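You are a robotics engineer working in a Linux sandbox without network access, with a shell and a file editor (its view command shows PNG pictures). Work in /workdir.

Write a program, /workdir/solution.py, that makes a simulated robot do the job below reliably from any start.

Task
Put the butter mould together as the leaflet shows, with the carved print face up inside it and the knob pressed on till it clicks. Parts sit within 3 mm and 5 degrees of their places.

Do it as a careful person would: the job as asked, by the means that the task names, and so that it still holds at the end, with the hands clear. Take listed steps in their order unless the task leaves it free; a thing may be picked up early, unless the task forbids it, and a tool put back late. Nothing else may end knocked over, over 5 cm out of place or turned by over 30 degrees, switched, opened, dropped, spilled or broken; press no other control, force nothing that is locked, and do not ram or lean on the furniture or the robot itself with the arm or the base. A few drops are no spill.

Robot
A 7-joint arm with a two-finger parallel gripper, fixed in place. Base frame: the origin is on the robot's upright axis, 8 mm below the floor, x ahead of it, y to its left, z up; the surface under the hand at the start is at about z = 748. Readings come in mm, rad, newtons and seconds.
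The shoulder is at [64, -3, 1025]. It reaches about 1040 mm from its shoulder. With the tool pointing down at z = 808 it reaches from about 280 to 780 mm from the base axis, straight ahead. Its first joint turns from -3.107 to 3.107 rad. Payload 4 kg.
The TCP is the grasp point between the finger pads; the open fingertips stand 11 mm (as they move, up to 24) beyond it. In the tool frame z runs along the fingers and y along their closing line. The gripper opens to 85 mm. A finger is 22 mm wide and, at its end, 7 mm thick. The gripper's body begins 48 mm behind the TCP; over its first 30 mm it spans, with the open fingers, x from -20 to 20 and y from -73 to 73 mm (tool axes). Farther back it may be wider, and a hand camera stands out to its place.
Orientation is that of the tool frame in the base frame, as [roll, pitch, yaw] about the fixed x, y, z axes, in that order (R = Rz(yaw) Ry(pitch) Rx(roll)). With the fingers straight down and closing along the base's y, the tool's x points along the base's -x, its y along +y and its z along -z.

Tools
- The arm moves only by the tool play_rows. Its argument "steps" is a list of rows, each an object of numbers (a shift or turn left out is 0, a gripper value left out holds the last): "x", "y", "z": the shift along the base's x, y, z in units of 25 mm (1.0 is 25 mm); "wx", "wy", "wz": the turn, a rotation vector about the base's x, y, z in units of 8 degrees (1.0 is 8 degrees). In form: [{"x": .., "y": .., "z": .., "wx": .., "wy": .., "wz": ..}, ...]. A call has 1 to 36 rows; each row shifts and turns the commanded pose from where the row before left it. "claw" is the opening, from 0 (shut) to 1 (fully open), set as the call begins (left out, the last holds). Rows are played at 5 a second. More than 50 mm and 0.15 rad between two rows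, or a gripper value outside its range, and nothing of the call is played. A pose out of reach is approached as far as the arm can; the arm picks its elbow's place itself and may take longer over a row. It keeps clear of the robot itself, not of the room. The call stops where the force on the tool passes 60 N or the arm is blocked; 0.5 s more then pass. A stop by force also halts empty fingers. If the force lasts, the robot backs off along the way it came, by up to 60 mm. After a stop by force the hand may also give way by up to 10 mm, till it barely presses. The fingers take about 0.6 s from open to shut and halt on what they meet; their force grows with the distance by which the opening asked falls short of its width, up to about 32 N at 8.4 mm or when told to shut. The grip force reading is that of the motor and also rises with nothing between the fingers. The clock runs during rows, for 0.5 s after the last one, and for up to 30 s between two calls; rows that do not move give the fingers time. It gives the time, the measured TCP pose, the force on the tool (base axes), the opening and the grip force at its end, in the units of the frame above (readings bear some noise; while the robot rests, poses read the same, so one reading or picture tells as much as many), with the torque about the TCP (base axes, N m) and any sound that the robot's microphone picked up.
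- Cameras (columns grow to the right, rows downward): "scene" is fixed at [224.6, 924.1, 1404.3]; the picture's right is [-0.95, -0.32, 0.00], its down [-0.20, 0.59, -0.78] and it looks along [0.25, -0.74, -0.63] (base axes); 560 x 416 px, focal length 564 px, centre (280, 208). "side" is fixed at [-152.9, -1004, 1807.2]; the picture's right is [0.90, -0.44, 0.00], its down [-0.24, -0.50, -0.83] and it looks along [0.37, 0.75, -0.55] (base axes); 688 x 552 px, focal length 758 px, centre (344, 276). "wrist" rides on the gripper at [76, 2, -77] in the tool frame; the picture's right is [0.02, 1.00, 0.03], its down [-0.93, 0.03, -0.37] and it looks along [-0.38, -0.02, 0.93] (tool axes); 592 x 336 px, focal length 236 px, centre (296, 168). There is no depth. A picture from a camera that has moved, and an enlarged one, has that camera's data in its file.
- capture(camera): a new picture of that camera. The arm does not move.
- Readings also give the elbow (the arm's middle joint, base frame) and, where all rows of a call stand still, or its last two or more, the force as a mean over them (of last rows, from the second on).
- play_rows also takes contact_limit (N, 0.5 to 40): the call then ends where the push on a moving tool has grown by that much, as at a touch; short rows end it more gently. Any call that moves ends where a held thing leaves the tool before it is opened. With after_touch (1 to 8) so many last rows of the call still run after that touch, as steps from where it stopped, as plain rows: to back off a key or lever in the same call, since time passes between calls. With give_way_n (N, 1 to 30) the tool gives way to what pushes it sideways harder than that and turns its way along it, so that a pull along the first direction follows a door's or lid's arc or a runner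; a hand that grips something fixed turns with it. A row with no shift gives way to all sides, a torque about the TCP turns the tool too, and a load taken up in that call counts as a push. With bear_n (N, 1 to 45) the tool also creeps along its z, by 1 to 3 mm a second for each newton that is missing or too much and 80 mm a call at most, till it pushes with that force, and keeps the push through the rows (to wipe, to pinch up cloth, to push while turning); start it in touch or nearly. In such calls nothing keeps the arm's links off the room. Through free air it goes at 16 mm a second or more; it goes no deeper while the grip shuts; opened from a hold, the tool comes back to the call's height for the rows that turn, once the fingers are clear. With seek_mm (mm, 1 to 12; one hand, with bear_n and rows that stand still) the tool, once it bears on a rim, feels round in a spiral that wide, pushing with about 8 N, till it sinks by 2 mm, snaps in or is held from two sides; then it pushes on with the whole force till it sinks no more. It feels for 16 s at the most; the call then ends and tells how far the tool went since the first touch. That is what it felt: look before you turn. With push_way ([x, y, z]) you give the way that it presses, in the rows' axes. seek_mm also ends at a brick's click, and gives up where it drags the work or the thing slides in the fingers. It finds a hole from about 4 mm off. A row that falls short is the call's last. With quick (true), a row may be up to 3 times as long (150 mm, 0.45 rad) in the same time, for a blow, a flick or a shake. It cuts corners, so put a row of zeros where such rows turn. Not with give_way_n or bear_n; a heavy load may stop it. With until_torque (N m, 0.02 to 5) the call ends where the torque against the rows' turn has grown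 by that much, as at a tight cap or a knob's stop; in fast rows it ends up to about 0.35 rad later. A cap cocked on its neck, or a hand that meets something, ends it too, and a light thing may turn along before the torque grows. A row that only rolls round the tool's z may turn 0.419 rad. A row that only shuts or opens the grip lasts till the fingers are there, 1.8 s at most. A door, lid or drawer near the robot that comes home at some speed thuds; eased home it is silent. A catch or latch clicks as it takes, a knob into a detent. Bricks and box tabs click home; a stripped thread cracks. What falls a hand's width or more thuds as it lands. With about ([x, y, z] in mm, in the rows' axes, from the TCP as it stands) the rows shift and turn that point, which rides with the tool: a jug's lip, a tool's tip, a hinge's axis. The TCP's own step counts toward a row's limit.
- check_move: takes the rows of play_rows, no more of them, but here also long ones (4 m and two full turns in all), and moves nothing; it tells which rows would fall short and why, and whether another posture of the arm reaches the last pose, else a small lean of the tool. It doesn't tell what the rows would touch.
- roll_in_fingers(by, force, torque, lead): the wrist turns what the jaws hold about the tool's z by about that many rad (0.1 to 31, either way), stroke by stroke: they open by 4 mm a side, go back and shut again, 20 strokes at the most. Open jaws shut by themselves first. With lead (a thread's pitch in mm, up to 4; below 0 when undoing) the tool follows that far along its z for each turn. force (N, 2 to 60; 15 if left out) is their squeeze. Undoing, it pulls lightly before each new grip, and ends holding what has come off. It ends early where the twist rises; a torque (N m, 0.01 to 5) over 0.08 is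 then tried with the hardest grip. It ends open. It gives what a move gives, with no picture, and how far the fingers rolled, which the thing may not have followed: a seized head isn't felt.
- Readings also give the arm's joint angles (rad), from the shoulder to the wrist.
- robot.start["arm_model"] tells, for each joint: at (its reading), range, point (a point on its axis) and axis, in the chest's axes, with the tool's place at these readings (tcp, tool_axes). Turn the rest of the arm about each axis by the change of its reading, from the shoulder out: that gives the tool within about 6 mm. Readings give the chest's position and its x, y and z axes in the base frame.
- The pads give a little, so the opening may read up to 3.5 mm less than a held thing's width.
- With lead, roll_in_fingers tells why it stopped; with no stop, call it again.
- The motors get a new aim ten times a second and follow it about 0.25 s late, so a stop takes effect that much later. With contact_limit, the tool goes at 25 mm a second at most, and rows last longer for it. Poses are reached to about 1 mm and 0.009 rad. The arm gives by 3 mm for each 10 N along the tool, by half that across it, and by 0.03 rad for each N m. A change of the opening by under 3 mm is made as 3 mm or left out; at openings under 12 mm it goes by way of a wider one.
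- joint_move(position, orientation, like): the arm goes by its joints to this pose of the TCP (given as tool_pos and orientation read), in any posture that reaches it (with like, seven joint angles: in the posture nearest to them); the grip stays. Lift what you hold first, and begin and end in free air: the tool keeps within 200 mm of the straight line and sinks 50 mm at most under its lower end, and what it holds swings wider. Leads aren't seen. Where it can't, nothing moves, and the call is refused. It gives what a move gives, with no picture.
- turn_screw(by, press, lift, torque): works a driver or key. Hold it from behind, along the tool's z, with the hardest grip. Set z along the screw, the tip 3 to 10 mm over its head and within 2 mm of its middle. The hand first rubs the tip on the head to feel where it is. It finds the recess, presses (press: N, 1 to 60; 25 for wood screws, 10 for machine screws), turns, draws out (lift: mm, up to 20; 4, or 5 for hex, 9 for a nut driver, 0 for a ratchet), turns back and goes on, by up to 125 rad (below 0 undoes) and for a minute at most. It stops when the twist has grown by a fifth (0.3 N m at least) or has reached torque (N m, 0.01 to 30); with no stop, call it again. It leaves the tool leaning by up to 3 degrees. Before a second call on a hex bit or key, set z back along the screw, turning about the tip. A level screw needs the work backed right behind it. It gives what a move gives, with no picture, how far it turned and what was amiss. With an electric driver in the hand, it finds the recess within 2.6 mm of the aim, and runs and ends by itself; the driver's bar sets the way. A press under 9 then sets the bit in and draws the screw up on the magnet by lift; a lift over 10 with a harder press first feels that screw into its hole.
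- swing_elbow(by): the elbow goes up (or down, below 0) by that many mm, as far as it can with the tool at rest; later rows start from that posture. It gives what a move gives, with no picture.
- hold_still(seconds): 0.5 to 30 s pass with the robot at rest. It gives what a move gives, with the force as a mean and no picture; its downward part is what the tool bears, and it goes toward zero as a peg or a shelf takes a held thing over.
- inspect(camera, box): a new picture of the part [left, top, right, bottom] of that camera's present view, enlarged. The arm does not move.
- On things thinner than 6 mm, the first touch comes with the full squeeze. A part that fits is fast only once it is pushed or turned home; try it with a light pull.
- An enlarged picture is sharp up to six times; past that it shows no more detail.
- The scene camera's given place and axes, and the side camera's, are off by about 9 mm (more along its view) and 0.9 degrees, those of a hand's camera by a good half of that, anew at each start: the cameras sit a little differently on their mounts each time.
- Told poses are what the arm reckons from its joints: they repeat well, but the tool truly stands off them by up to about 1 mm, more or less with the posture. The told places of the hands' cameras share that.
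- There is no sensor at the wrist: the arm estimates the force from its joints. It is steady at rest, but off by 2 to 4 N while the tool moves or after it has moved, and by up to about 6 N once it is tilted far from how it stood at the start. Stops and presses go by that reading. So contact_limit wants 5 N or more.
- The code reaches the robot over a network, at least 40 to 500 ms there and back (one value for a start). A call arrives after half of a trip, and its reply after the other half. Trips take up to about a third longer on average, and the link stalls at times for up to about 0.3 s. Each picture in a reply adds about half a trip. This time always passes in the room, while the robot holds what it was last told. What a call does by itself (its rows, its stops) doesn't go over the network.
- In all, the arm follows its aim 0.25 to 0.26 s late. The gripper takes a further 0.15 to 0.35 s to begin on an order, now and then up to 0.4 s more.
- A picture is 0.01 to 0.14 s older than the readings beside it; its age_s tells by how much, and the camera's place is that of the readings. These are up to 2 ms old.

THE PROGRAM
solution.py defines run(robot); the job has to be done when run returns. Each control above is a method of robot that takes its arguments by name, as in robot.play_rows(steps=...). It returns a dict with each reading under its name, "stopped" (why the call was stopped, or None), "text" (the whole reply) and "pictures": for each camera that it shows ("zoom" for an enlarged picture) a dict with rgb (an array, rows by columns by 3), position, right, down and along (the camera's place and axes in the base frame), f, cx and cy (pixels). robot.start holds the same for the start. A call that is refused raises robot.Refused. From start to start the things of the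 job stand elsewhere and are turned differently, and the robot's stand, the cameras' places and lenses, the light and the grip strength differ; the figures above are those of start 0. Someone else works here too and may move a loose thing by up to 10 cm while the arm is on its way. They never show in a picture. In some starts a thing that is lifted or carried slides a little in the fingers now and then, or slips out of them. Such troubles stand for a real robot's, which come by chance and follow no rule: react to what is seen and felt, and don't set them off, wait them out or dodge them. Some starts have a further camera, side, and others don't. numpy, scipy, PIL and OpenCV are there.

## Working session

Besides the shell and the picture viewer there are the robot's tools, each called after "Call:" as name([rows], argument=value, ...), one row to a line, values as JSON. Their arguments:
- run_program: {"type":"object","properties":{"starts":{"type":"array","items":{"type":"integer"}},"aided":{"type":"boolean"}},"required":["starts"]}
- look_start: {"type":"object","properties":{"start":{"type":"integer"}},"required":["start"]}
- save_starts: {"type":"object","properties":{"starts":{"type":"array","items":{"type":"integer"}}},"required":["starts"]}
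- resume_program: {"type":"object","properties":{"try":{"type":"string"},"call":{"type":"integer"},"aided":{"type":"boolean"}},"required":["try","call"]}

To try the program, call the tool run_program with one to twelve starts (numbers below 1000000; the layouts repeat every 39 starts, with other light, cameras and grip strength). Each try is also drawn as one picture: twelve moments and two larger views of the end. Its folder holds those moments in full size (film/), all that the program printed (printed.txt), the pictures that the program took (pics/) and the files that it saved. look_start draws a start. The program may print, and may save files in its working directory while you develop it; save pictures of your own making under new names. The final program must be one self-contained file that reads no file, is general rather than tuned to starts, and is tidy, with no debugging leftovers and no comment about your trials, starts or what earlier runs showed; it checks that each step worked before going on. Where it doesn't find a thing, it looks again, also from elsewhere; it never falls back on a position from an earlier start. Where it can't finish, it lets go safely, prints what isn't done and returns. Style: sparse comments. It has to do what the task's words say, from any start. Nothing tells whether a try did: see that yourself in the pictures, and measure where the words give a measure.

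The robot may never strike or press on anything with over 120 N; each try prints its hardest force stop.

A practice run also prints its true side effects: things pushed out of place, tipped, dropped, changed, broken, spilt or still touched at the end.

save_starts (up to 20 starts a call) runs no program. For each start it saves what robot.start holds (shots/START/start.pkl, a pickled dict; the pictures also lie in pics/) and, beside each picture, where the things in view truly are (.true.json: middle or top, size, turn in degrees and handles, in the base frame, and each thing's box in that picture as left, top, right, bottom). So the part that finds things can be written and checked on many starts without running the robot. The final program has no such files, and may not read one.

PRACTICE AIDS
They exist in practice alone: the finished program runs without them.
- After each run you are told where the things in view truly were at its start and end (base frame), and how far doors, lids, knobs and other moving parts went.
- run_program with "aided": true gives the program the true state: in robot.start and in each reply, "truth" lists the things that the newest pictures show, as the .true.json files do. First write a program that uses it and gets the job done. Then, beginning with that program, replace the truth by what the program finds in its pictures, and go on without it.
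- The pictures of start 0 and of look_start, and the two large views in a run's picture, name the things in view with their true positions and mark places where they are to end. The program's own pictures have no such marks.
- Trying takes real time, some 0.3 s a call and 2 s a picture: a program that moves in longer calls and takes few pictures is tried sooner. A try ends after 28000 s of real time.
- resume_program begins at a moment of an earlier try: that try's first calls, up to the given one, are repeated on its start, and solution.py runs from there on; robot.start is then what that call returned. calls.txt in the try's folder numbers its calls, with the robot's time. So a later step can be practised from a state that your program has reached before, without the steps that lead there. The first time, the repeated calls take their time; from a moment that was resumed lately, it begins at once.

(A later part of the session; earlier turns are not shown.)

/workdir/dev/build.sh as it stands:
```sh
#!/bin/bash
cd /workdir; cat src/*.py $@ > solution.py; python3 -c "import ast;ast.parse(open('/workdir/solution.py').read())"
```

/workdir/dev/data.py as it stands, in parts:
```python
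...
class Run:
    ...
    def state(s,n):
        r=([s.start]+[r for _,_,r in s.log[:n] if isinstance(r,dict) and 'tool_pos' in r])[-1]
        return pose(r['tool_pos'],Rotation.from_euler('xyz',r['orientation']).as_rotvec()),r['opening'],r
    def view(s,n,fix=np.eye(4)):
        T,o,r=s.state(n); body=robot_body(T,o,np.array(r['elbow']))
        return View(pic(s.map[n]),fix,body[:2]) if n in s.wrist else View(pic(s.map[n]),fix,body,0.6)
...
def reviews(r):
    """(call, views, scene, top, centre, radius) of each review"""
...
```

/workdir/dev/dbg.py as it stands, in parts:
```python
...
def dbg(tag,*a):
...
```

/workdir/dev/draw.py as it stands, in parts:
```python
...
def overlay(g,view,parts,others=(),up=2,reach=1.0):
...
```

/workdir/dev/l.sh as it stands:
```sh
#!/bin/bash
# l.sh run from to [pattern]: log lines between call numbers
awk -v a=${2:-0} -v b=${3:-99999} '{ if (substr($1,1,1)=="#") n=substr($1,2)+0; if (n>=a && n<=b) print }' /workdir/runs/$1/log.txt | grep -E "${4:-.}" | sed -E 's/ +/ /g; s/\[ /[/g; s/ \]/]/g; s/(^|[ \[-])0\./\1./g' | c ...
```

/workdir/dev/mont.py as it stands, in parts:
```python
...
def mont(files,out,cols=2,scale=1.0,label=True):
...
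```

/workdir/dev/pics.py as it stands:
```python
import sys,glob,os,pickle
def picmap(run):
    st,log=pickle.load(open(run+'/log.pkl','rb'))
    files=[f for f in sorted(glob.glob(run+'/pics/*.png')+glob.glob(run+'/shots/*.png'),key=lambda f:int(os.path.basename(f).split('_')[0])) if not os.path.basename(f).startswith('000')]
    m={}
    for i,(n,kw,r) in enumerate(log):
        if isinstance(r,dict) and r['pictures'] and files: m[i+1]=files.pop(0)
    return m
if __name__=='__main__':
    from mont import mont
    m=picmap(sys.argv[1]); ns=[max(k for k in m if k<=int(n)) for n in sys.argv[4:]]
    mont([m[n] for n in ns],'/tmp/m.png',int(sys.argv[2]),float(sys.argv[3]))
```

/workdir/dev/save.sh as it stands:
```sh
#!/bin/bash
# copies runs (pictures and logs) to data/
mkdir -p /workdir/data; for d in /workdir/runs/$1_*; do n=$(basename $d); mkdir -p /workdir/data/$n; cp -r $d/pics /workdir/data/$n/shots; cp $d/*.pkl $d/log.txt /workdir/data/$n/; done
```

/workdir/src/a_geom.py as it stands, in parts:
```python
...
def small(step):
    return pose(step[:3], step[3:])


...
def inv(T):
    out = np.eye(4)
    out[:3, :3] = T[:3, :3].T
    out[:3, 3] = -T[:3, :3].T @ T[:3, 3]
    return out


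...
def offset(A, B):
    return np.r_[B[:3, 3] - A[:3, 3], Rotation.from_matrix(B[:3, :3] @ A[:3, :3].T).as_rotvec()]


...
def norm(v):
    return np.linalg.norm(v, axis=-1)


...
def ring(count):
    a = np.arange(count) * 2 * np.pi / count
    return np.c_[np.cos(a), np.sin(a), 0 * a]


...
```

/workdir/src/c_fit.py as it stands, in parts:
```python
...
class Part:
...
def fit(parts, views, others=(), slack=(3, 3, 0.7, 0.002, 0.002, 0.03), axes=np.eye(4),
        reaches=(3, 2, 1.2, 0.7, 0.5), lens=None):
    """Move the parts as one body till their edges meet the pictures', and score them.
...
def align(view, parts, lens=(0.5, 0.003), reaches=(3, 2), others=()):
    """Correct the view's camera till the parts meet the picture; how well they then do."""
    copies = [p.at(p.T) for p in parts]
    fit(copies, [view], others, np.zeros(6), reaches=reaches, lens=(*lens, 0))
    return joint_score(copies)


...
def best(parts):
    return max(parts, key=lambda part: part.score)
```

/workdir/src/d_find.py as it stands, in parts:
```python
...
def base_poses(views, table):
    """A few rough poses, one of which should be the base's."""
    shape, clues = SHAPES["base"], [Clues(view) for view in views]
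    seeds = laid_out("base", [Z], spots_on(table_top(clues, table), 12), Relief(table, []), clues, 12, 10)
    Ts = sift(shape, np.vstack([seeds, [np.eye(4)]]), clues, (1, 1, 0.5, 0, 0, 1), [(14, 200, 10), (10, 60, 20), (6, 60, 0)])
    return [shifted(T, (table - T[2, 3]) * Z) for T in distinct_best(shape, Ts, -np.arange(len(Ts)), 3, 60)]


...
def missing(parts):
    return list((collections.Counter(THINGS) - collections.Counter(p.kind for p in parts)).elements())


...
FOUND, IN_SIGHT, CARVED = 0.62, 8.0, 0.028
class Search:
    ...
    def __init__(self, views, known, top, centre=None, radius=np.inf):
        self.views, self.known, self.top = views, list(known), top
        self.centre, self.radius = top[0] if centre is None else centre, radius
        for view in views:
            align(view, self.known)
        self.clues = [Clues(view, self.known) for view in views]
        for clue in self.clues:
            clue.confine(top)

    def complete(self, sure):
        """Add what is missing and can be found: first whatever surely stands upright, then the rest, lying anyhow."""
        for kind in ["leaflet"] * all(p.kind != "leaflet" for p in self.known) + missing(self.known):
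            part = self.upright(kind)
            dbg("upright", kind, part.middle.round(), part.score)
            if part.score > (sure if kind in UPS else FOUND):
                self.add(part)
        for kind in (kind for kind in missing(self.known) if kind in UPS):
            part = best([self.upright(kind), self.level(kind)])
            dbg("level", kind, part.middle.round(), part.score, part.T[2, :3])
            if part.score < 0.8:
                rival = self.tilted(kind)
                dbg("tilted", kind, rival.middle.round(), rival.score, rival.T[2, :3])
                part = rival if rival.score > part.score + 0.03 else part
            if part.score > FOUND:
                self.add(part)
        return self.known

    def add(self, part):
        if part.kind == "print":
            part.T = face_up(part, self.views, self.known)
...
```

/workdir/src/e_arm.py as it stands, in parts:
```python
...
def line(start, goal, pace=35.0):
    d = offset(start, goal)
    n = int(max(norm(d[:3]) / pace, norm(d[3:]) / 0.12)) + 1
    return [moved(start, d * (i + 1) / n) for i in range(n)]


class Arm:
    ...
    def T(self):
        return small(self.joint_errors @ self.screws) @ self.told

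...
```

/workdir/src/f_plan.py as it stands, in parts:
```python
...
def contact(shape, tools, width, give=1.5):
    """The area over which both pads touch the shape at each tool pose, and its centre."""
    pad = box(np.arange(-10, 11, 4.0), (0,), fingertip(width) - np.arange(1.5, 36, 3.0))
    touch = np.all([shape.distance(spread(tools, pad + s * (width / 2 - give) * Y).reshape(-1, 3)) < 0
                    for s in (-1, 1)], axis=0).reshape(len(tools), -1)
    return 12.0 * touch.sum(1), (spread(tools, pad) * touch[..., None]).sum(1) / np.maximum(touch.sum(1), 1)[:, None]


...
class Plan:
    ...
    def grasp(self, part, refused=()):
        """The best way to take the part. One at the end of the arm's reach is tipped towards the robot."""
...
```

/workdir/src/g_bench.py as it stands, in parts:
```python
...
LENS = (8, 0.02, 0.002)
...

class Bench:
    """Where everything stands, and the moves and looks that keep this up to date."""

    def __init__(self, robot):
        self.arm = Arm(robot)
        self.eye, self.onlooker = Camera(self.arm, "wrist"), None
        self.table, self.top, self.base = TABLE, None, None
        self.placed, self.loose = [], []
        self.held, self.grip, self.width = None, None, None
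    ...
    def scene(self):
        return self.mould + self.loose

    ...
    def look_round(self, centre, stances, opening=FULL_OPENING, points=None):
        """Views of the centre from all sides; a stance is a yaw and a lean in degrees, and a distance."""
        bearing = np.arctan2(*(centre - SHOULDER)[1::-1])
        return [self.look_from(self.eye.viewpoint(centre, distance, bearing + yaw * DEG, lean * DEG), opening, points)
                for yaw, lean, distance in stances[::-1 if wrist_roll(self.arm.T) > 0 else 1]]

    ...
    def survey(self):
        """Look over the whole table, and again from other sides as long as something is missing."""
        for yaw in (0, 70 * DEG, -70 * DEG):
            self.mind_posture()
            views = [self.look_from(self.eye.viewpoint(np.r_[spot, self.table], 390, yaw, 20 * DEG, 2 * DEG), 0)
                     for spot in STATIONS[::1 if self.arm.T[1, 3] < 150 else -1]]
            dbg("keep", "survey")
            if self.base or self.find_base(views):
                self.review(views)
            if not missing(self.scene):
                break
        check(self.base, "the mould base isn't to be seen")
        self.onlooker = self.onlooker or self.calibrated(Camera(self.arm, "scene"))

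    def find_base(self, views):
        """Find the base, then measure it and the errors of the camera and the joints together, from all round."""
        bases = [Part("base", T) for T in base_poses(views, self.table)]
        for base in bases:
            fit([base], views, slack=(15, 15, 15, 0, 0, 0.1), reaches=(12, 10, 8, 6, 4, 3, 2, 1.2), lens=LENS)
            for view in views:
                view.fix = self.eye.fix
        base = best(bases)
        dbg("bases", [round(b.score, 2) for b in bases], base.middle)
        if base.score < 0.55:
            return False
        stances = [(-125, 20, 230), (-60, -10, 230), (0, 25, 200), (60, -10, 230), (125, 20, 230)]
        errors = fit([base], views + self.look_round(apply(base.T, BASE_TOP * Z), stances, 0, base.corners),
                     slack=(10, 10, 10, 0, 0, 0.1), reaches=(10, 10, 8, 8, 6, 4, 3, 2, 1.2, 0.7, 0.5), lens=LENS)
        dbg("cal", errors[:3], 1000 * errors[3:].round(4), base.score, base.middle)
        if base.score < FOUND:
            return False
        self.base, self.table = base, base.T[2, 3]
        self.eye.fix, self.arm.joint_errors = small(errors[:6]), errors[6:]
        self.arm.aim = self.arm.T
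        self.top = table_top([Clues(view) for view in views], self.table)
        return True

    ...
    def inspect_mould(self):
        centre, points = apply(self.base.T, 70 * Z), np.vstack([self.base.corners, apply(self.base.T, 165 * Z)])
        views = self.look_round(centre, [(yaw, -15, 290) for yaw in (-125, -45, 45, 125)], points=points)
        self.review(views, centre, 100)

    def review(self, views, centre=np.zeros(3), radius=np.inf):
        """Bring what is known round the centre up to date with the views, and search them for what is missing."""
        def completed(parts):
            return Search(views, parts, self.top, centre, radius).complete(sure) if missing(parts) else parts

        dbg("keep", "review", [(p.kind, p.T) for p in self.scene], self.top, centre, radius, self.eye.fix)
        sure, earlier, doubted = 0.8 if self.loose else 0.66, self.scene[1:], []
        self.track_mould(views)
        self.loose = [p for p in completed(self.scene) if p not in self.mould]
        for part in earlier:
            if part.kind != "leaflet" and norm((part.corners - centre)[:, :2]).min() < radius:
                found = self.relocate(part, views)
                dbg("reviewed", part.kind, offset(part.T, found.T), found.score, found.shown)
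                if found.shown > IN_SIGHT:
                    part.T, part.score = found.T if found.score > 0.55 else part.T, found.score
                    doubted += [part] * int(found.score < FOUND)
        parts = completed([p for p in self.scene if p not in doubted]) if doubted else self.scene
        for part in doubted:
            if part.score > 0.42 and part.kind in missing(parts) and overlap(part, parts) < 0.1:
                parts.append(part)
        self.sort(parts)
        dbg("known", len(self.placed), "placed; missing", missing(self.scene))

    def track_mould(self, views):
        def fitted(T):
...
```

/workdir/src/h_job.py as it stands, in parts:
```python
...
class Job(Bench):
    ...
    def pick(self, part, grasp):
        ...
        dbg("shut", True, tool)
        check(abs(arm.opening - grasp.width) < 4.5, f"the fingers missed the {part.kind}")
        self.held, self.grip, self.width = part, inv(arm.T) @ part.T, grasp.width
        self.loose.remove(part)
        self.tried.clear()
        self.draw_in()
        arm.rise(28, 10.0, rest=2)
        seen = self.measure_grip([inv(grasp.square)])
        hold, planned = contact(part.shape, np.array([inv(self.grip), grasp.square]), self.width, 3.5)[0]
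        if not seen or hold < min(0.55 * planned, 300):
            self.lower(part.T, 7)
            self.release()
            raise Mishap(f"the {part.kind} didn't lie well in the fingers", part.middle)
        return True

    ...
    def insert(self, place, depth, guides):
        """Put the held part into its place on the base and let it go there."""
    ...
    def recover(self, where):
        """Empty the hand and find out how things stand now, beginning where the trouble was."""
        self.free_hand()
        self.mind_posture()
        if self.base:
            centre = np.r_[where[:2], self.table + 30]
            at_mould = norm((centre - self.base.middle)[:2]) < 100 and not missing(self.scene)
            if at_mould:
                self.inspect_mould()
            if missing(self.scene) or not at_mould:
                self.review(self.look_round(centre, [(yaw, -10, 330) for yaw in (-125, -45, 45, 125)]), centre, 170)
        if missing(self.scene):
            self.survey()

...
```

Call:
run_program(starts=[1,2,13,7,8,9,10,12])

```text
start 1: the program ran to its end; ended at 420 s after 241 calls; force stops 0; side effects: none; picture: runs/021_start1/film.png
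truly, at the start (base frame, mm): mould base middle [561.0, 112.0, 754.0], turned 84.0 degrees; carved print middle [770.0, 286.0, 740.0], turned 81.0 degrees; side board middle [636.0, 394.0, 776.0], turned 76.0 degrees; end board middle [583.0, 408.0, 771.0], turned 75.0 degrees; dark yoke middle [456.0, 387.0, 755.0], turned 69.0 degrees; side board middle [663.0, -161.0, 776.0], turned -88.0 degrees; end board middle [608.0, -163.0, 771.0], turned -90.0 degrees; dark yoke middle [476.0, -146.0, 755.0], turned -73.0 degrees; butter plunger middle [755.0, 151.0, 775.0], turned 86.0 degrees; plunger knob middle [673.0, 50.0, 748.0], turned 77.0 degrees; draining block middle [608.0, -163.0, 743.0], turned -88.0 degrees
truly, at the end (base frame, mm): mould base middle [561.0, 112.0, 754.0], turned 84.0 degrees; carved print middle [561.0, 113.0, 776.0], turned 84.0 degrees; side board middle [525.0, 116.0, 793.0], turned -96.0 degrees; end board middle [555.0, 52.0, 798.0], turned -6.0 degrees; dark yoke middle [553.0, 31.0, 820.0], turned -6.0 degrees; side board middle [597.0, 108.0, 793.0], turned 84.0 degrees; end board middle [568.0, 173.0, 798.0], turned -6.0 degrees; dark yoke middle [570.0, 192.0, 820.0], turned -6.0 degrees; butter plunger middle [562.0, 113.0, 827.0], turned -96.0 degrees; plunger knob middle [562.0, 113.0, 876.0], turned 98.0 degrees; draining block middle [608.0, -163.0, 743.0], turned -88.0 degrees
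The butter mould is assembled and the knob has clicked.
cpu 54 s

start 2: the program ran to its end; ended at 419 s after 265 calls; force stops 0; side effects: none; picture: runs/021_start2/film.png
truly, at the start (base frame, mm): mould base middle [497.0, 197.0, 770.0], turned -86.0 degrees; carved print middle [651.0, 402.0, 756.0], turned -92.0 degrees; side board middle [544.0, 478.0, 792.0], turned 88.0 degrees; end board middle [489.0, 479.0, 787.0], turned 88.0 degrees; dark yoke middle [349.0, 526.0, 771.0], turned -91.0 degrees; side board middle [616.0, -123.0, 792.0], turned -84.0 degrees; end board middle [562.0, -129.0, 787.0], turned 96.0 degrees; dark yoke middle [408.0, -114.0, 771.0], turned 68.0 degrees; butter plunger middle [645.0, 136.0, 791.0], turned 91.0 degrees; plunger knob middle [402.0, 19.0, 764.0], turned 140.0 degrees; draining block middle [562.0, -129.0, 759.0], turned -84.0 degrees
truly, at the end (base frame, mm): mould base middle [497.0, 197.0, 770.0], turned -86.0 degrees; carved print middle [497.0, 198.0, 792.0], turned -86.0 degrees; side board middle [533.0, 200.0, 809.0], turned 94.0 degrees; end board middle [501.0, 137.0, 814.0], turned 4.0 degrees; dark yoke middle [503.0, 117.0, 835.0], turned -176.0 degrees; side board middle [461.0, 195.0, 809.0], turned -86.0 degrees; end board middle [492.0, 259.0, 814.0], turned -176.0 degrees; dark yoke middle [491.0, 279.0, 835.0], turned 4.0 degrees; butter plunger middle [498.0, 199.0, 843.0], turned 94.0 degrees; plunger knob middle [498.0, 199.0, 892.0], turned 166.0 degrees; draining block middle [561.0, -129.0, 759.0], turned -84.0 degrees
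The butter mould is assembled and the knob has clicked.
cpu 53 s

start 13: the program ran to its end; ended at 501 s after 256 calls; force stops 0; side effects: none; picture: runs/021_start13/film.png
truly, at the start (base frame, mm): mould base middle [491.0, 203.0, 760.0], turned 1.0 degrees; carved print middle [679.0, 312.0, 746.0], turned -41.0 degrees; side board middle [550.0, 474.0, 782.0], turned 91.0 degrees; end board middle [495.0, 473.0, 777.0], turned -88.0 degrees; dark yoke middle [653.0, 443.0, 761.0], turned 129.0 degrees; side board middle [585.0, -119.0, 782.0], turned -93.0 degrees; end board middle [530.0, -116.0, 777.0], turned 87.0 degrees; dark yoke middle [467.0, 24.0, 761.0], turned -132.0 degrees; butter plunger middle [699.0, -111.0, 781.0], turned 82.0 degrees; plunger knob middle [647.0, 94.0, 754.0], turned -2.0 degrees; draining block middle [495.0, 473.0, 749.0], turned -89.0 degrees
truly, at the end (base frame, mm): mould base middle [491.0, 203.0, 760.0], turned 1.0 degrees; carved print middle [491.0, 203.0, 782.0], turned 1.0 degrees; side board middle [492.0, 167.0, 799.0], turned 1.0 degrees; end board middle [430.0, 203.0, 804.0], turned -89.0 degrees; dark yoke middle [573.0, 206.0, 826.0], turned -89.0 degrees; side board middle [491.0, 240.0, 799.0], turned -179.0 degrees; end board middle [553.0, 205.0, 804.0], turned -89.0 degrees; dark yoke middle [410.0, 202.0, 826.0], turned -89.0 degrees; butter plunger middle [493.0, 205.0, 833.0], turned -179.0 degrees; plunger knob middle [493.0, 205.0, 882.0], turned 25.0 degrees; draining block middle [530.0, -116.0, 749.0], turned -93.0 degrees
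The butter mould is assembled and the knob has clicked.
cpu 55 s

start 7: the program ran to its end; ended at 428 s after 236 calls; force stops 0; side effects: none; picture: runs/021_start7/film.png
truly, at the start (base frame, mm): mould base middle [454.0, 188.0, 758.0], turned -82.0 degrees; carved print middle [597.0, 393.0, 744.0], turned -153.0 degrees; side board middle [491.0, 485.0, 780.0], turned 91.0 degrees; end board middle [436.0, 483.0, 775.0], turned 91.0 degrees; dark yoke middle [319.0, 379.0, 760.0], turned 123.0 degrees; side board middle [545.0, -150.0, 780.0], turned -95.0 degrees; end board middle [490.0, -146.0, 775.0], turned 85.0 degrees; dark yoke middle [332.0, 72.0, 760.0], turned 119.0 degrees; butter plunger middle [637.0, 104.0, 780.0], turned -49.0 degrees; plunger knob middle [631.0, 210.0, 752.0], turned 95.0 degrees; draining block middle [490.0, -146.0, 747.0], turned -95.0 degrees
truly, at the end (base frame, mm): mould base middle [454.0, 188.0, 758.0], turned -82.0 degrees; carved print middle [454.0, 189.0, 780.0], turned -81.0 degrees; side board middle [490.0, 194.0, 797.0], turned 98.0 degrees; end board middle [464.0, 128.0, 802.0], turned 9.0 degrees; dark yoke middle [467.0, 109.0, 824.0], turned 8.0 degrees; side board middle [419.0, 183.0, 797.0], turned -82.0 degrees; end board middle [445.0, 249.0, 802.0], turned -172.0 degrees; dark yoke middle [443.0, 269.0, 824.0], turned -172.0 degrees; butter plunger middle [455.0, 190.0, 832.0], turned -82.0 degrees; plunger knob middle [455.0, 190.0, 881.0], turned 116.0 degrees; draining block middle [490.0, -146.0, 747.0], turned -95.0 degrees
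The butter mould is assembled and the knob has clicked.
cpu 55 s

start 8: the program ran to its end; ended at 455 s after 258 calls; force stops 0; side effects: none; picture: runs/021_start8/film.png
truly, at the start (base frame, mm): mould base middle [524.0, 197.0, 767.0], turned -101.0 degrees; carved print middle [682.0, 410.0, 753.0], turned 80.0 degrees; side board middle [606.0, 498.0, 789.0], turned 85.0 degrees; end board middle [551.0, 503.0, 784.0], turned 85.0 degrees; dark yoke middle [421.0, 460.0, 769.0], turned 103.0 degrees; side board middle [565.0, -82.0, 789.0], turned -98.0 degrees; end board middle [511.0, -74.0, 784.0], turned 82.0 degrees; dark yoke middle [401.0, -3.0, 769.0], turned -89.0 degrees; butter plunger middle [651.0, -28.0, 789.0], turned -101.0 degrees; plunger knob middle [650.0, 203.0, 761.0], turned 115.0 degrees
truly, at the end (base frame, mm): mould base middle [524.0, 197.0, 767.0], turned -101.0 degrees; carved print middle [525.0, 198.0, 789.0], turned -101.0 degrees; side board middle [560.0, 191.0, 807.0], turned 79.0 degrees; end board middle [537.0, 258.0, 811.0], turned -11.0 degrees; dark yoke middle [509.0, 118.0, 833.0], turned -11.0 degrees; side board middle [489.0, 204.0, 806.0], turned -101.0 degrees; end board middle [513.0, 137.0, 811.0], turned 169.0 degrees; dark yoke middle [541.0, 277.0, 833.0], turned -11.0 degrees; butter plunger middle [526.0, 198.0, 841.0], turned -101.0 degrees; plunger knob middle [526.0, 198.0, 890.0], turned 121.0 degrees; draining block middle [551.0, 503.0, 756.0], turned -95.0 degrees; draining block middle [511.0, -74.0, 756.0], turned -98.0 degrees
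The butter mould is assembled and the knob has clicked.
cpu 57 s

start 9: the program ran to its end; ended at 510 s after 284 calls; force stops 0; side effects: none; picture: runs/021_start9/film.png
truly, at the start (base frame, mm): mould base middle [498.0, 59.0, 753.0], turned -4.0 degrees; carved print middle [636.0, 277.0, 739.0], turned -158.0 degrees; side board middle [513.0, 387.0, 775.0], turned 74.0 degrees; end board middle [460.0, 402.0, 770.0], turned 74.0 degrees; dark yoke middle [347.0, 438.0, 755.0], turned -92.0 degrees; side board middle [549.0, -154.0, 775.0], turned -94.0 degrees; end board middle [494.0, -150.0, 770.0], turned 86.0 degrees; dark yoke middle [377.0, -219.0, 755.0], turned 82.0 degrees; butter plunger middle [657.0, -180.0, 775.0], turned -133.0 degrees; plunger knob middle [532.0, 214.0, 747.0], turned 47.0 degrees; draining block middle [494.0, -150.0, 742.0], turned -94.0 degrees
truly, at the end (base frame, mm): mould base middle [498.0, 59.0, 753.0], turned -4.0 degrees; carved print middle [498.0, 59.0, 775.0], turned 177.0 degrees; side board middle [495.0, 23.0, 792.0], turned -4.0 degrees; end board middle [437.0, 62.0, 797.0], turned 87.0 degrees; dark yoke middle [417.0, 64.0, 819.0], turned -94.0 degrees; side board middle [500.0, 95.0, 792.0], turned 176.0 degrees; end board middle [559.0, 55.0, 797.0], turned -94.0 degrees; dark yoke middle [578.0, 54.0, 819.0], turned -94.0 degrees; butter plunger middle [499.0, 58.0, 827.0], turned 176.0 degrees; plunger knob middle [499.0, 58.0, 876.0], turned 19.0 degrees; draining block middle [494.0, -150.0, 742.0], turned -94.0 degrees; draining block middle [460.0, 402.0, 742.0], turned -106.0 degrees
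The butter mould is assembled and the knob has clicked.
cpu 78 s

start 10: the program ran to its end; ended at 601 s after 294 calls; force stops 0; side effects: none; picture: runs/021_start10/film.png
truly, at the start (base frame, mm): mould base middle [532.0, 295.0, 764.0], turned 3.0 degrees; carved print middle [601.0, 529.0, 750.0], turned 127.0 degrees; side board middle [493.0, 561.0, 786.0], turned 95.0 degrees; end board middle [438.0, 556.0, 781.0], turned 95.0 degrees; dark yoke middle [346.0, 320.0, 766.0], turned -68.0 degrees; side board middle [530.0, -49.0, 786.0], turned -106.0 degrees; end board middle [477.0, -33.0, 781.0], turned 74.0 degrees; dark yoke middle [399.0, 56.0, 766.0], turned 62.0 degrees; butter plunger middle [659.0, 16.0, 786.0], turned -12.0 degrees; plunger knob middle [662.0, 138.0, 758.0], turned 53.0 degrees; draining block middle [438.0, 556.0, 753.0], turned -85.0 degrees; draining block middle [477.0, -33.0, 753.0], turned -106.0 degrees; leaflet middle [840.0, 361.0, 875.0], turned -79.0 degrees
truly, at the end (base frame, mm): mould base middle [532.0, 295.0, 764.0], turned 3.0 degrees; carved print middle [533.0, 295.0, 786.0], turned 3.0 degrees; side board middle [534.0, 259.0, 803.0], turned 2.0 degrees; end board middle [472.0, 292.0, 808.0], turned 93.0 degrees; dark yoke middle [614.0, 299.0, 830.0], turned -87.0 degrees; side board middle [531.0, 331.0, 804.0], turned -177.0 degrees; end board middle [594.0, 297.0, 808.0], turned 93.0 degrees; dark yoke middle [452.0, 291.0, 830.0], turned 93.0 degrees; butter plunger middle [533.0, 296.0, 838.0], turned 3.0 degrees; plunger knob middle [533.0, 296.0, 887.0], turned 64.0 degrees; draining block middle [438.0, 556.0, 753.0], turned -85.0 degrees; leaflet middle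 [840.0, 361.0, 875.0], turned -79.0 degrees
Looking again: the print didn't lie well in the fingers.
#40 117s MISHAP
Looking again: the print didn't lie well in the fingers.
#65 172s MISHAP
The butter mould is assembled and the knob has clicked.
cpu 57 s

start 12: the program ran to its end; ended at 609 s after 300 calls; force stops 0; side effects: none; picture: runs/021_start12/film.png
truly, at the start (base frame, mm): mould base middle [636.0, 147.0, 769.0], turned 2.0 degrees; carved print middle [714.0, 416.0, 755.0], turned -40.0 degrees; side board middle [609.0, 462.0, 791.0], turned 92.0 degrees; end board middle [554.0, 460.0, 786.0], turned 92.0 degrees; dark yoke middle [421.0, 445.0, 770.0], turned 44.0 degrees; side board middle [651.0, -123.0, 791.0], turned -88.0 degrees; end board middle [596.0, -125.0, 786.0], turned 92.0 degrees; dark yoke middle [478.0, -120.0, 770.0], turned 100.0 degrees; butter plunger middle [761.0, -139.0, 790.0], turned 24.0 degrees; plunger knob middle [453.0, 279.0, 763.0], turned -18.0 degrees; draining block middle [596.0, -125.0, 758.0], turned -88.0 degrees
truly, at the end (base frame, mm): mould base middle [636.0, 147.0, 769.0], turned 2.0 degrees; carved print middle [636.0, 147.0, 791.0], turned 2.0 degrees; side board middle [635.0, 183.0, 808.0], turned -178.0 degrees; end board middle [575.0, 145.0, 813.0], turned 93.0 degrees; dark yoke middle [555.0, 144.0, 834.0], turned 92.0 degrees; side board middle [638.0, 111.0, 808.0], turned 2.0 degrees; end board middle [698.0, 149.0, 813.0], turned -88.0 degrees; dark yoke middle [717.0, 150.0, 834.0], turned -88.0 degrees; butter plunger middle [637.0, 147.0, 842.0], turned 3.0 degrees; plunger knob middle [637.0, 147.0, 891.0], turned -46.0 degrees; leaflet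 middle [916.0, 211.0, 879.0], turned -91.0 degrees; draining block middle [554.0, 460.0, 758.0], turned -88.0 degrees; draining block middle [596.0, -125.0, 758.0], turned -88.0 degrees
Looking again: the print didn't lie well in the fingers.
#38 109s MISHAP
Looking again: the print didn't lie well in the fingers.
#64 164s MISHAP
The butter mould is assembled and the knob has clicked.
cpu 54 s
```

```bash
cd /workdir && dev/save.sh 021; cp solution.py data/sol_021.py; for r in runs/021_*; do grep "way round" $r/log.txt | sed -E 's/.*round //; s/ +/ /g; s/\.//g' | tr '\n' ' '; echo; done; W=170 dev/l.sh 021_start10 30 100 "look|down|shut|rival|inhand|lower|MISH|reviewed print"; W=170 dev/l.sh 021_start12 30 100 "look|down|shut|rival|inhand|lower|MISH|reviewed print"; grep -h " cal " runs/021_*/log.txt
```

```text
[-313 -91 -222] 00 [-316 -76 -240] 00 [-232 -61 -172] 25 [-248 -84 -164] 25 [-265 -97 -168] 25 [-211 -61 -150] 25 [-199 -53 -146] 25 [-201 -68 -133] 25 
[-345 -90 -254] 00 [-285 -78 -208] 00 [-422 -128 -293] 25 [-447 -141 -306] 25 [-130 -70 -60] 25 [-261 -96 -165] 25 [-263 -87 -176] 25 [-212 -95 -118] 25 [-220 -55 -165] 25 [-180 -45 -136] 25 
[-390 -90 -299] 00 [-347 -117 -229] 00 [-338 -117 -220] 25 [-328 -120 -207] 25 [-193 -70 -123] 25 [-238 -68 -170] 25 [-174 -73 -102] 25 [-96 -51 -44] 25 [-223 -50 -173] 25 [-238 -54 -183] 25 
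[-323 -69 -255] 00 [-423 -113 -310] 00 [-315 -69 -246] 25 [-276 -84 -193] 25 [-133 -74 -58] 25 [-211 -95 -115] 25 [-160 -40 -120] 25 [-223 -38 -186] 25 
[-443 -121 -323] 00 [-357 -99 -258] 00 [-154 -65 -88] 25 [-143 -61 -82] 25 [-274 -69 -205] 25 [-252 -61 -191] 25 [-197 -61 -136] 25 [-250 -64 -185] 25 
[-135 -70 -65] 00 [-125 -77 -50] 00 [-246 -92 -154] 25 [-199 -65 -134] 25 [-202 -74 -129] 25 [-134 -50 -84] 25 [-197 -48 -149] 25 [-168 -55 -113] 25 
[-268 -87 -181] 00 [-310 -90 -220] 00 [-194 -89 -104] 25 [-148 -73 -74] 25 [-202 -71 -131] 25 [-254 -63 -191] 25 [-205 -45 -159] 25 [-298 -50 -248] 25 
[-385 -96 -290] 00 [-226 -67 -158] 00 [-166 -45 -120] 25 [-238 -93 -146] 25 [-164 -54 -110] 25 [-250 -81 -170] 25 [-175 -26 -149] 25 [-267 -39 -228] 25 
#30 96s look print [.092 .221 -.759 -.002 . -.002] .82 lean 10.73 2.86
#32 102s down [-.5 .4 .2] [.001 .003 -.001] F [.4, -2.0, 1.1] op 76.0 
#33 105s shut [-.6 .5 1.] [.003 .001 -.001] F [.2, -.8, 3.4] op 58.3 
#36 107s inhand [.069 -1.394 -.155 . -.002 -.001] .83 [84.]
#37 111s lower [-.5 -.6 -.3] [-.002 -.001 .001] F [-.8, -.1, 5.9] op 58.3 
#40 117s MISHAP
#51 140s reviewed print [-.28 -.189 .861 .001 -. -.002] .83 74.44
#55 151s look print [.267 .162 -.803 -.001 .001 -.001] .83 lean 10.77 2.85
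#57 158s down [.2 -.1 .1] [. .001 .] F [-1.2, -1.1, -.2] op 76.0 
#58 160s shut [.4 -.2 .8] [.001 -. -.] F [-1.6, -1.0, .0] op 58.3 
#61 162s inhand [-.441 -1.103 -.011 . -.001 -.001] .83 [84.]
#62 166s lower [-.6 -.6 -.1] [-.001 -. .001] F [-.1, 1.0, 3.2] op 58.3 
#65 172s MISHAP
#76 195s reviewed print [-.363 .188 .811 .001 -. -.001] .82 74.44
#81 208s look print [.155 .204 -.678 -. .001 -.] .8 lean 10.62 2.84
#83 216s down [-. -.4 -.3] [-.003 -.002 .006] F [-.3, -.2, .7] op 76.0 
#84 218s shut [.1 -.5 .2] [-.004 -.002 .004] F [.1, -.4, .3] op 58.3 
#87 220s inhand [-.267 -1.602 -.304 . -. -.006] .84 [108.]
#91 229s inhand [-.046 -.099 -.513 -.001 .012 -.004] .8 [120.]
#94 234s lower [-. .3 -.1] [. -.008 -.] F [-4.8, -2.9, 4.8] op 58.3 
#30 95s down [-. .1 .4] [.001 . -.] F [.9, .6, -.9] op 76.3 
#31 97s shut [-.2 .3 .9] [.001 . .002] F [.7, .7, -1.6] op 58.4 
#34 99s inhand [.001 1.139 .401 -. -.006 .004] .91 [84.]
#35 103s lower [.1 -1.1 -.5] [.005 .005 -.003] F [-.3, 1.2, 3.1] op 58.4 
#38 109s MISHAP
#49 132s reviewed print [-1.01 -.138 .82 -. -.002 .001] .87 77.03
#53 143s look print [.484 -.089 -.655 -. . -.003] .93 lean 11.27 3.01
#55 150s down [.6 -.9 .1] [.005 .003 -.005] F [.0, 1.4, -.9] op 76.3 
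#57 153s shut [.1 .1 .6] [-. -.002 -.004] F [-.7, .7, -.7] op 58.4 
#60 155s inhand [.463 .82 -.114 -. -.003 .005] .94 [96.]
#61 158s lower [.4 -.4 .3] [.003 .003 -.005] F [2.1, 1.0, 3.0] op 58.4 
#64 164s MISHAP
#75 187s reviewed print [-1.016 -.317 .613 -. -.002 .003] .87 77.03
#79 198s look print [.337 -.14 -.859 -. . -.003] .93 lean 11.29 2.99
#81 205s down [. -.6 -.2] [.001 -. -.003] F [-.3, .4, .3] op 76.3 
#82 207s shut [-.2 -.3 .3] [.001 -. .004] F [.7, .0, 1.4] op 58.4 
#85 208s inhand [-.311 1.552 -.265 .001 -.004 -.001] .91 [108.]
#88 214s inhand [.44 .014 .925 .002 .016 -.001] .82 [96.]
#96 225s lower [.2 -.2 .8] [-.008 .004 .001] F [-1.3, -.1, 7.0] op 58.1 
#24 51s cal [-8.103  4.384 -4.936] [-3.6 10.9  5.4 -0.1 -0.2 -1.1  1.  -0.1 -0.4  0. ] 0.91 [560.19  112.584 754.072]
#24 60s cal [ 1.213  0.956 -0.724] [ 1.9  8.1 11.8 -0.  -0.1  0.4 -0.   0.9  0.5 -0.1] 0.92 [532.198 294.605 764.895]
#24 58s cal [ 0.601  6.483 -1.154] [ 1.  -0.1 -7.9  0.1 -0.  -0.1 -0.3 -0.6  0.6  0.1] 0.92 [635.322 147.058 769.193]
#25 59s cal [-7.649 -2.951  1.455] [ 4.7  6.6  9.1  0.   0.7 -0.3  0.3  3.5  1.3  0. ] 0.84 [490.79  202.55  760.297]
#27 57s cal [ 0.645 -4.345  2.131] [ -7.6   9.5 -10.3  -0.   -1.3  -0.2   1.2  -0.5  -0.3   0.1] 0.92 [496.512 196.943 770.208]
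#26 59s cal [-2.276 -2.786  8.701] [ 5.5 -2.2  0.4 -0.1 -0.8 -0.   1.  -0.3  0.2  0. ] 0.88 [453.663 188.331 759.222]
#25 56s cal [-1.231  2.786  1.897] [ -1.7  -3.3 -14.    0.1  -1.9   0.5   0.8   0.5   0.9   0.1] 0.9 [524.386 197.417 768.487]
#48 96s cal [-1.775 -0.322 -5.346] [-14.8   2.3  -0.7  -0.1   0.9  -0.5   0.3  -0.7   1.6   0. ] 0.89 [498.24   59.702 753.465]
```

```bash
cd /workdir && W=170 dev/l.sh 021_start9 0 50; python3 dev/pics.py runs/021_start9 3 0.8 4 6 8 10 12 14
```

```text
#12 24s bases [np.float64(0.29), np.float64(0.29), np.float64(0.29)] [501.455 -96.749 759.492]
#24 46s bases [np.float64(0.51), np.float64(0.33)] [510.06 64.953 758.956]
#36 70s bases [np.float64(0.75), np.float64(0.34), np.float64(0.31)] [505.223 61.294 764.308]
#48 96s cal [-1.775 -.322 -5.346] [-14.8 2.3 -.7 -.1 .9 -.5 .3 -.7 1.6 .] .89 [498.24 59.702 753.465]
#48 96s tracked [.077 -.019 .239 . -. .] .91 128.92
#48 96s upright leaflet [862. 65. 867.] .78
#48 96s upright block [494. -148. 742.] .73
#48 96s upright block [459. 403. 743.] .73
#48 96s upright side board [550. -153. 776.] .75
#48 96s way round [-385. -96. -290.] .0
#48 96s upright side board [513. 388. 776.] .67
#48 96s way round [-226. -67. -158.] .0
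#48 96s upright plunger [657. -178. 775.] .64
#48 96s upright print [635. 278. 739.] .82
#48 96s upright end board [495. -148. 770.] .82
#48 96s upright end board [460. 403. 772.] .77
#48 96s upright yoke [379. -218. 755.] .8
#48 96s upright yoke [347. 440. 755.] .8
#48 96s upright knob [531. 215. 747.] .88
#48 96s level plunger [657. -178. 775.] .64 [.001 -.001 1.]
#48 96s tilted plunger [657. -178. 776.] .65 [-.007 .004 1.]
#48 96s known 0 placed; missing []
#49 96s onlooker .88 [-2.496 -8.929 15.523 . .018 -.008]
```

View /tmp/m.png

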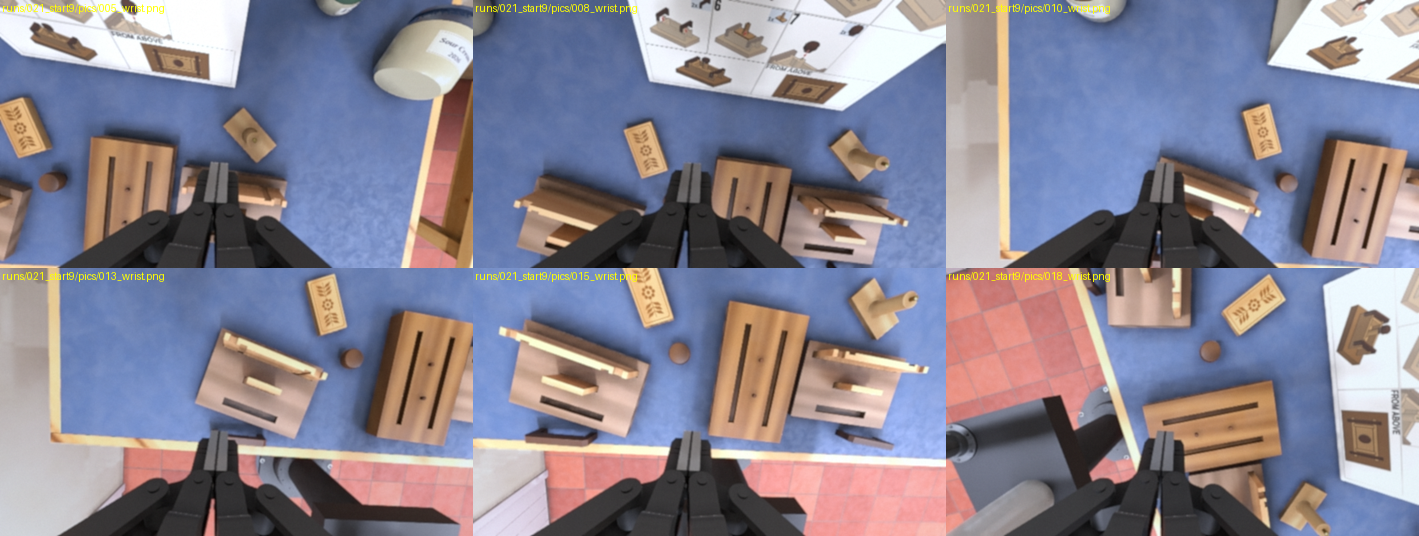

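```bash
cd /workdir && cat dev/load.py && cat > /tmp/b1.py <<'E'
import sys; sys.path.insert(0,'/workdir/dev')
from data import *
rng=np.random.default_rng(1)
def old(views,table):
    bases=[Part('base',T) for T in base_poses(views,table)]
    return bases
def new(views,table):
    return [Part('base',T) for h in (-16,0,16) for T in base_poses(views,table+h)[:2]]
for d in sorted(glob.glob('/workdir/data/021_*')):
    name=d.split('/')[-1]; r=Run(name); n,ns,fix,scene,top,_,_=next(reviews(r)); true=scene[0]
    ns=r.wrist[:6]; line=[]
    for k in range(4):
        f=np.eye(4) if k==0 else fix@small(rng.normal(size=6)*np.r_[5,5,8,.011,.011,.011]); table=745 if k==0 else true.T[2,3]+rng.choice((-10,10))
        views=[r.view(m,f) for m in ns]
        for fn in (old,new):
            t=time.time(); bases=fn(views,table)
            for b in bases:
                fit([b],views,slack=(15,15,15,0,0,.1),reaches=(12,10,8,6,4,3,2,1.2),lens=LENS)
                for v in views: v.fix=f
            b=best(bases); line.append('%.2f/%2.0f'%(b.score,norm(b.middle-true.middle)))
        line.append('|')
    print(name,*line,'%.1fs'%(time.time()-t),flush=True)
E
python3 /tmp/b1.py
```

```text
import json,glob,sys,os
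import numpy as np
from PIL import Image
def pic(path):
    d=json.load(open(path[:-4]+'.json'))
    d={k:(np.array(v) if isinstance(v,list) else v) for k,v in d.items()}
    d['rgb']=np.array(Image.open(path).convert('RGB')); return d
def lib(*names):
    g={}
    files=[f'/workdir/src/{n}' for n in names] if names else sorted(glob.glob('/workdir/src/*.py'))
    for f in files: exec(compile(open(f).read(),f,'exec'),g)
    return g
021_start1 0.90/ 8 0.90/ 9 | 0.90/ 4 0.91/ 3 | 0.90/ 4 0.90/ 5 | 0.91/ 6 0.91/ 6 | 3.3s
021_start10 0.90/ 2 0.90/ 2 | 0.90/ 3 0.90/ 3 | 0.90/ 1 0.90/ 1 | 0.81/23 0.90/ 4 | 3.3s
021_start12 0.91/ 5 0.91/ 5 | 0.91/ 6 0.91/ 6 | 0.75/12 0.91/ 5 | 0.91/ 3 0.91/ 3 | 3.1s
021_start13 0.86/11 0.86/11 | 0.85/13 0.85/13 | 0.85/13 0.85/13 | 0.76/24 0.85/14 | 3.0s
021_start2 0.92/ 5 0.92/ 5 | 0.92/ 7 0.92/ 7 | 0.92/ 7 0.92/ 7 | 0.92/ 6 0.92/ 6 | 3.2s
021_start7 0.88/ 1 0.88/ 2 | 0.88/ 9 0.88/ 8 | 0.88/ 5 0.89/ 7 | 0.88/ 7 0.88/ 7 | 3.8s
021_start8 0.90/ 5 0.90/ 6 | 0.79/21 0.80/19 | 0.90/13 0.90/10 | 0.90/ 8 0.90/ 8 | 3.8s
021_start9 0.29/311 0.81/17 | 0.82/15 0.82/15 | 0.68/30 0.82/14 | 0.82/16 0.82/16 | 3.5s
```

```bash
cd /workdir && python3 - <<'E'
import sys; sys.path.insert(0,'dev'); from sub import sub
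sub('g','''for T in base_poses(views, self.table)]
        for base in bases:''','''for higher in (0, -16, 16) for T in base_poses(views, self.table + higher)]
        for base in bases:''')
sub('h','''        hold, planned = contact(part.shape, np.array([inv(self.grip), grasp.square]), self.width, 3.5)[0]
        if not seen or hold < min(0.55 * planned, 300):''','''        hold, *planned = contact(part.shape, np.array([inv(self.grip), grasp.square, grasp.tool]), self.width, 3.5)[0]
        if not seen or hold < 0.55 * min(*planned, 550):''')
E
cat > /tmp/b2.py <<'E'
import sys; sys.path.insert(0,'/workdir/dev')
from data import *
r=Run('021_start9'); R=list(reviews(r)); n,ns,fix,scene,top,_,_=R[0]
sc=[Part(*p) for p in [k for k in r.keep if k[1]=='grip'][0][-1]]
out=[]
for m in r.wrist[:6]+ns:
    v=r.view(m,fix); s0=align(v,sc,(0.01,0.00001),(1,)); s1=align(v,sc,(3,0.01),(6,4,3,2,1,.7)); print(m,round(s0,2),round(s1,2),offset(fix,v.fix),v.f, r.state(m)[2]['joint angles'])
    if m in (ns[0],ns[-1]): out.append(overlay(g,v,sc,up=2))
mont(out,'/tmp/m.png',1,1)
E
python3 /tmp/b2.py
```

```text
2 0.81 0.86 [ 0.353 -1.846  1.505 -0.006 -0.005 -0.002] 235.7 [-0.274, 0.185, 0.197, 1.712, -0.197, 1.096, 0.532]
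4 0.81 0.82 [ 0.68   0.461  2.056 -0.002 -0.006 -0.   ] 235.7 [-0.157, 0.483, 0.162, 1.325, -0.206, 1.012, 0.37]
6 0.84 0.84 [-0.245  0.587  0.221 -0.003 -0.001  0.   ] 235.7 [0.44, 0.562, 0.195, 1.196, -0.005, 1.052, -0.288]
8 0.81 0.85 [1.218 2.541 0.387 0.001 0.    0.001] 235.7 [0.883, 0.894, 0.253, 0.574, 0.037, 1.415, -0.752]
10 0.78 0.81 [-0.633 -0.601  0.672 -0.004  0.003  0.   ] 235.7 [1.25, 0.567, 0.284, 1.197, 0.161, 1.215, -1.063]
12 0.84 0.84 [ 1.209  0.26   0.201 -0.002 -0.002 -0.   ] 235.7 [0.826, 0.182, 0.335, 1.74, 0.112, 1.021, -0.546]
26 0.81 0.81 [-1.044  0.275  2.095 -0.002  0.004  0.001] 235.7 [0.243, 0.178, 0.34, 1.772, 0.291, 1.068, -1.258]
28 0.82 0.81 [-0.288  1.997  1.689  0.001  0.004  0.002] 235.7 [0.113, 0.745, 0.351, 0.883, 0.075, 1.382, -1.101]
30 0.84 0.85 [ 0.72  -0.202  0.676 -0.002  0.003  0.001] 235.7 [0.527, 0.923, 0.36, 0.518, 0.07, 1.665, -1.531]
32 0.88 0.9 [ 1.89  -0.291 -0.033  0.    -0.001  0.004] 235.7 [0.948, 0.904, 0.374, 0.579, 0.059, 1.539, -2.005]
34 0.77 0.78 [-0.051 -0.472  0.73  -0.001  0.002  0.004] 235.7 [1.122, 0.888, 0.344, 0.567, 0.035, 1.815, -2.112]
36 0.93 0.93 [0.319 0.189 1.427 0.001 0.003 0.   ] 235.7 [0.906, 0.431, 0.405, 1.435, 0.178, 1.381, -1.787]
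```

View /tmp/m.png

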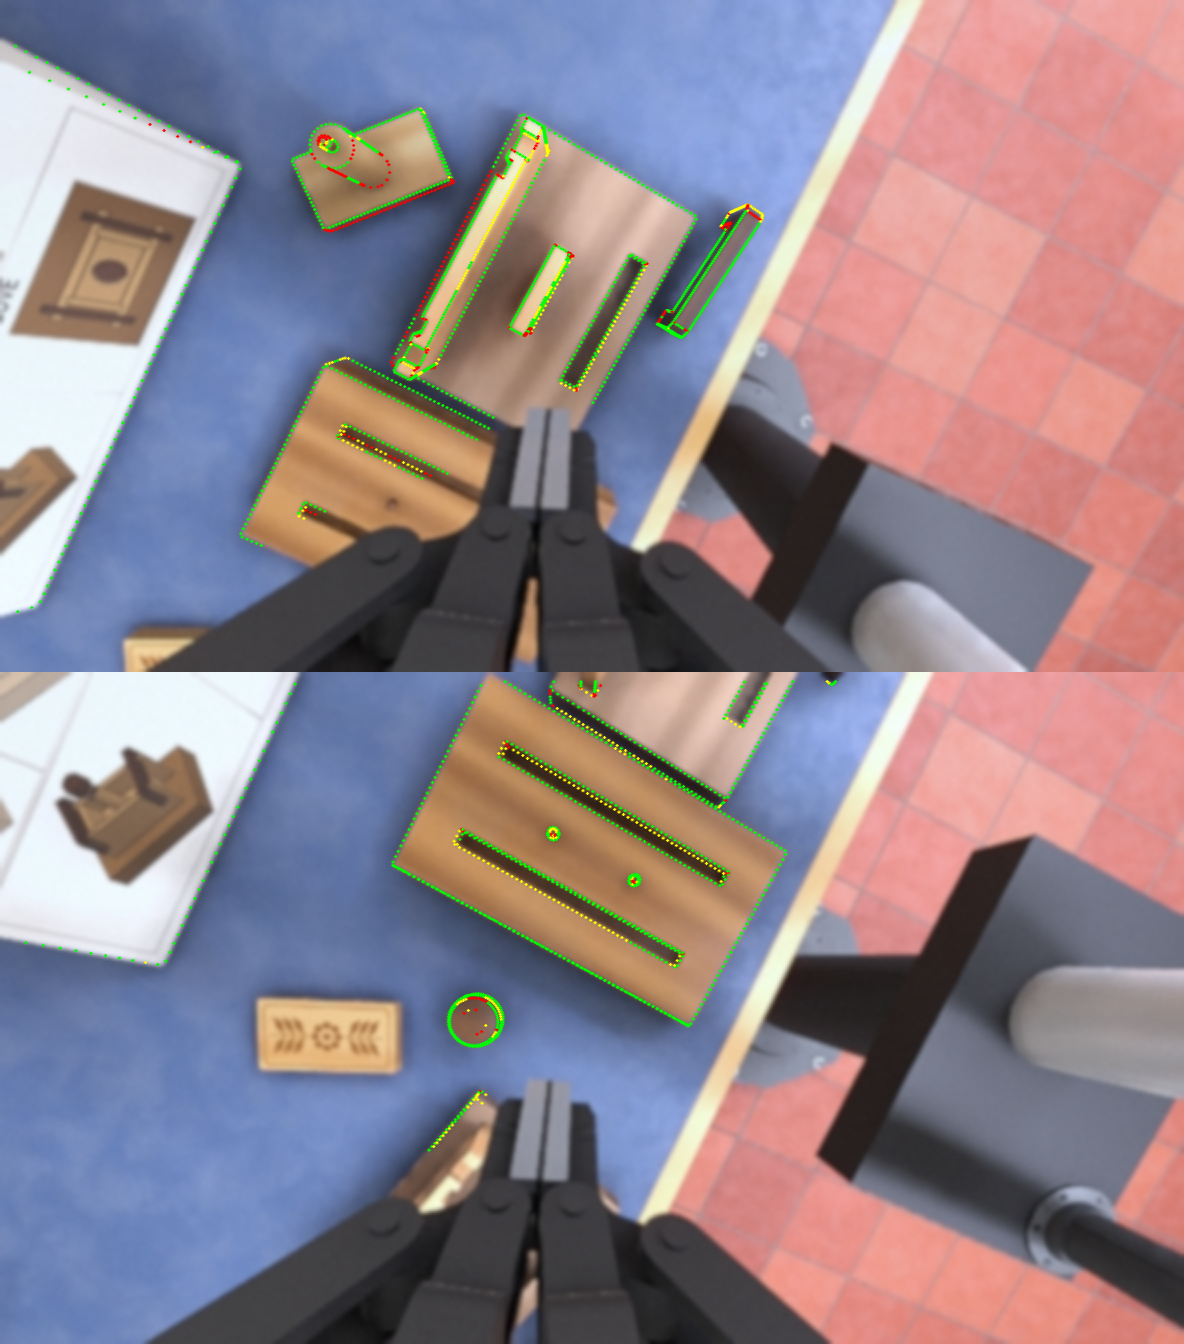

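```bash
cd /workdir && python3 - <<'E'
import sys; sys.path.insert(0,'dev'); from sub import sub
sub('d','''        self.views, self.known, self.top = views, list(known), top
''','''        self.views, self.known, self.top, self.hunches = views, list(known), top, []
''')
sub('d','''            if part.score > FOUND:
                self.add(part)
        return self.known
''','''            if part.score > FOUND:
                self.add(part)
            elif part.score > 0.35:
                self.hunches.append(part)
        return self.known, self.hunches
''')
sub('g','''        """Bring what is known round the centre up to date with the views, and search them for what is missing."""''',
'''        """Bring what is known round the centre up to date and search for what is missing; returns doubtful finds."""''')
sub('g','''if missing(parts) else parts
''','''if missing(parts) else (parts, [])
''')
sub('g','''        self.loose = [p for p in completed(self.scene) if p not in self.mould]
''','''        parts, hunches = completed(self.scene)
        self.loose = [p for p in parts if p not in self.mould]
''')
sub('g','''        parts = completed([p for p in self.scene if p not in doubted]) if doubted else self.scene
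''','''        if doubted:
            parts, hunches = completed([p for p in parts if p not in doubted])
''')
sub('g','''        dbg("known", len(self.placed), "placed; missing", missing(self.scene))
''','''        dbg("known", len(self.placed), "placed; missing", missing(self.scene))
        return hunches
''')
sub('g','''                self.review(views)
            if not missing''','''                self.follow_up(self.review(views))
            if not missing''')
sub('g','''    def find_base(self''','''    def follow_up(self, hunches):
        """Take a close look at each doubtful find."""
        for hunch in hunches:
            if hunch.kind in missing(self.scene):
                around = hunch.middle + (hunch.shape.radius + 30) * ring(8)
                self.review(self.look_round(hunch.middle, all_round(-10, 260), points=around), hunch.middle, 70)

    def find_base(self''')
sub('g','''[(yaw, -15, 290) for yaw in (-125, -45, 45, 125)]''','''all_round(-15, 290)''')
sub('g','''class Bench:''','''def all_round(lean, distance):
    return [(yaw, lean, distance) for yaw in (-125, -45, 45, 125)]


class Bench:''')
sub('h','''self.review(self.look_round(centre, [(yaw, -10, 330) for yaw in (-125, -45, 45, 125)]), centre, 170)''','''self.follow_up(self.review(self.look_round(centre, all_round(-10, 330)), centre, 170))''')
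E
dev/build.sh dev/dbg.py dev/wrap.py
```

```text
(no output)
```

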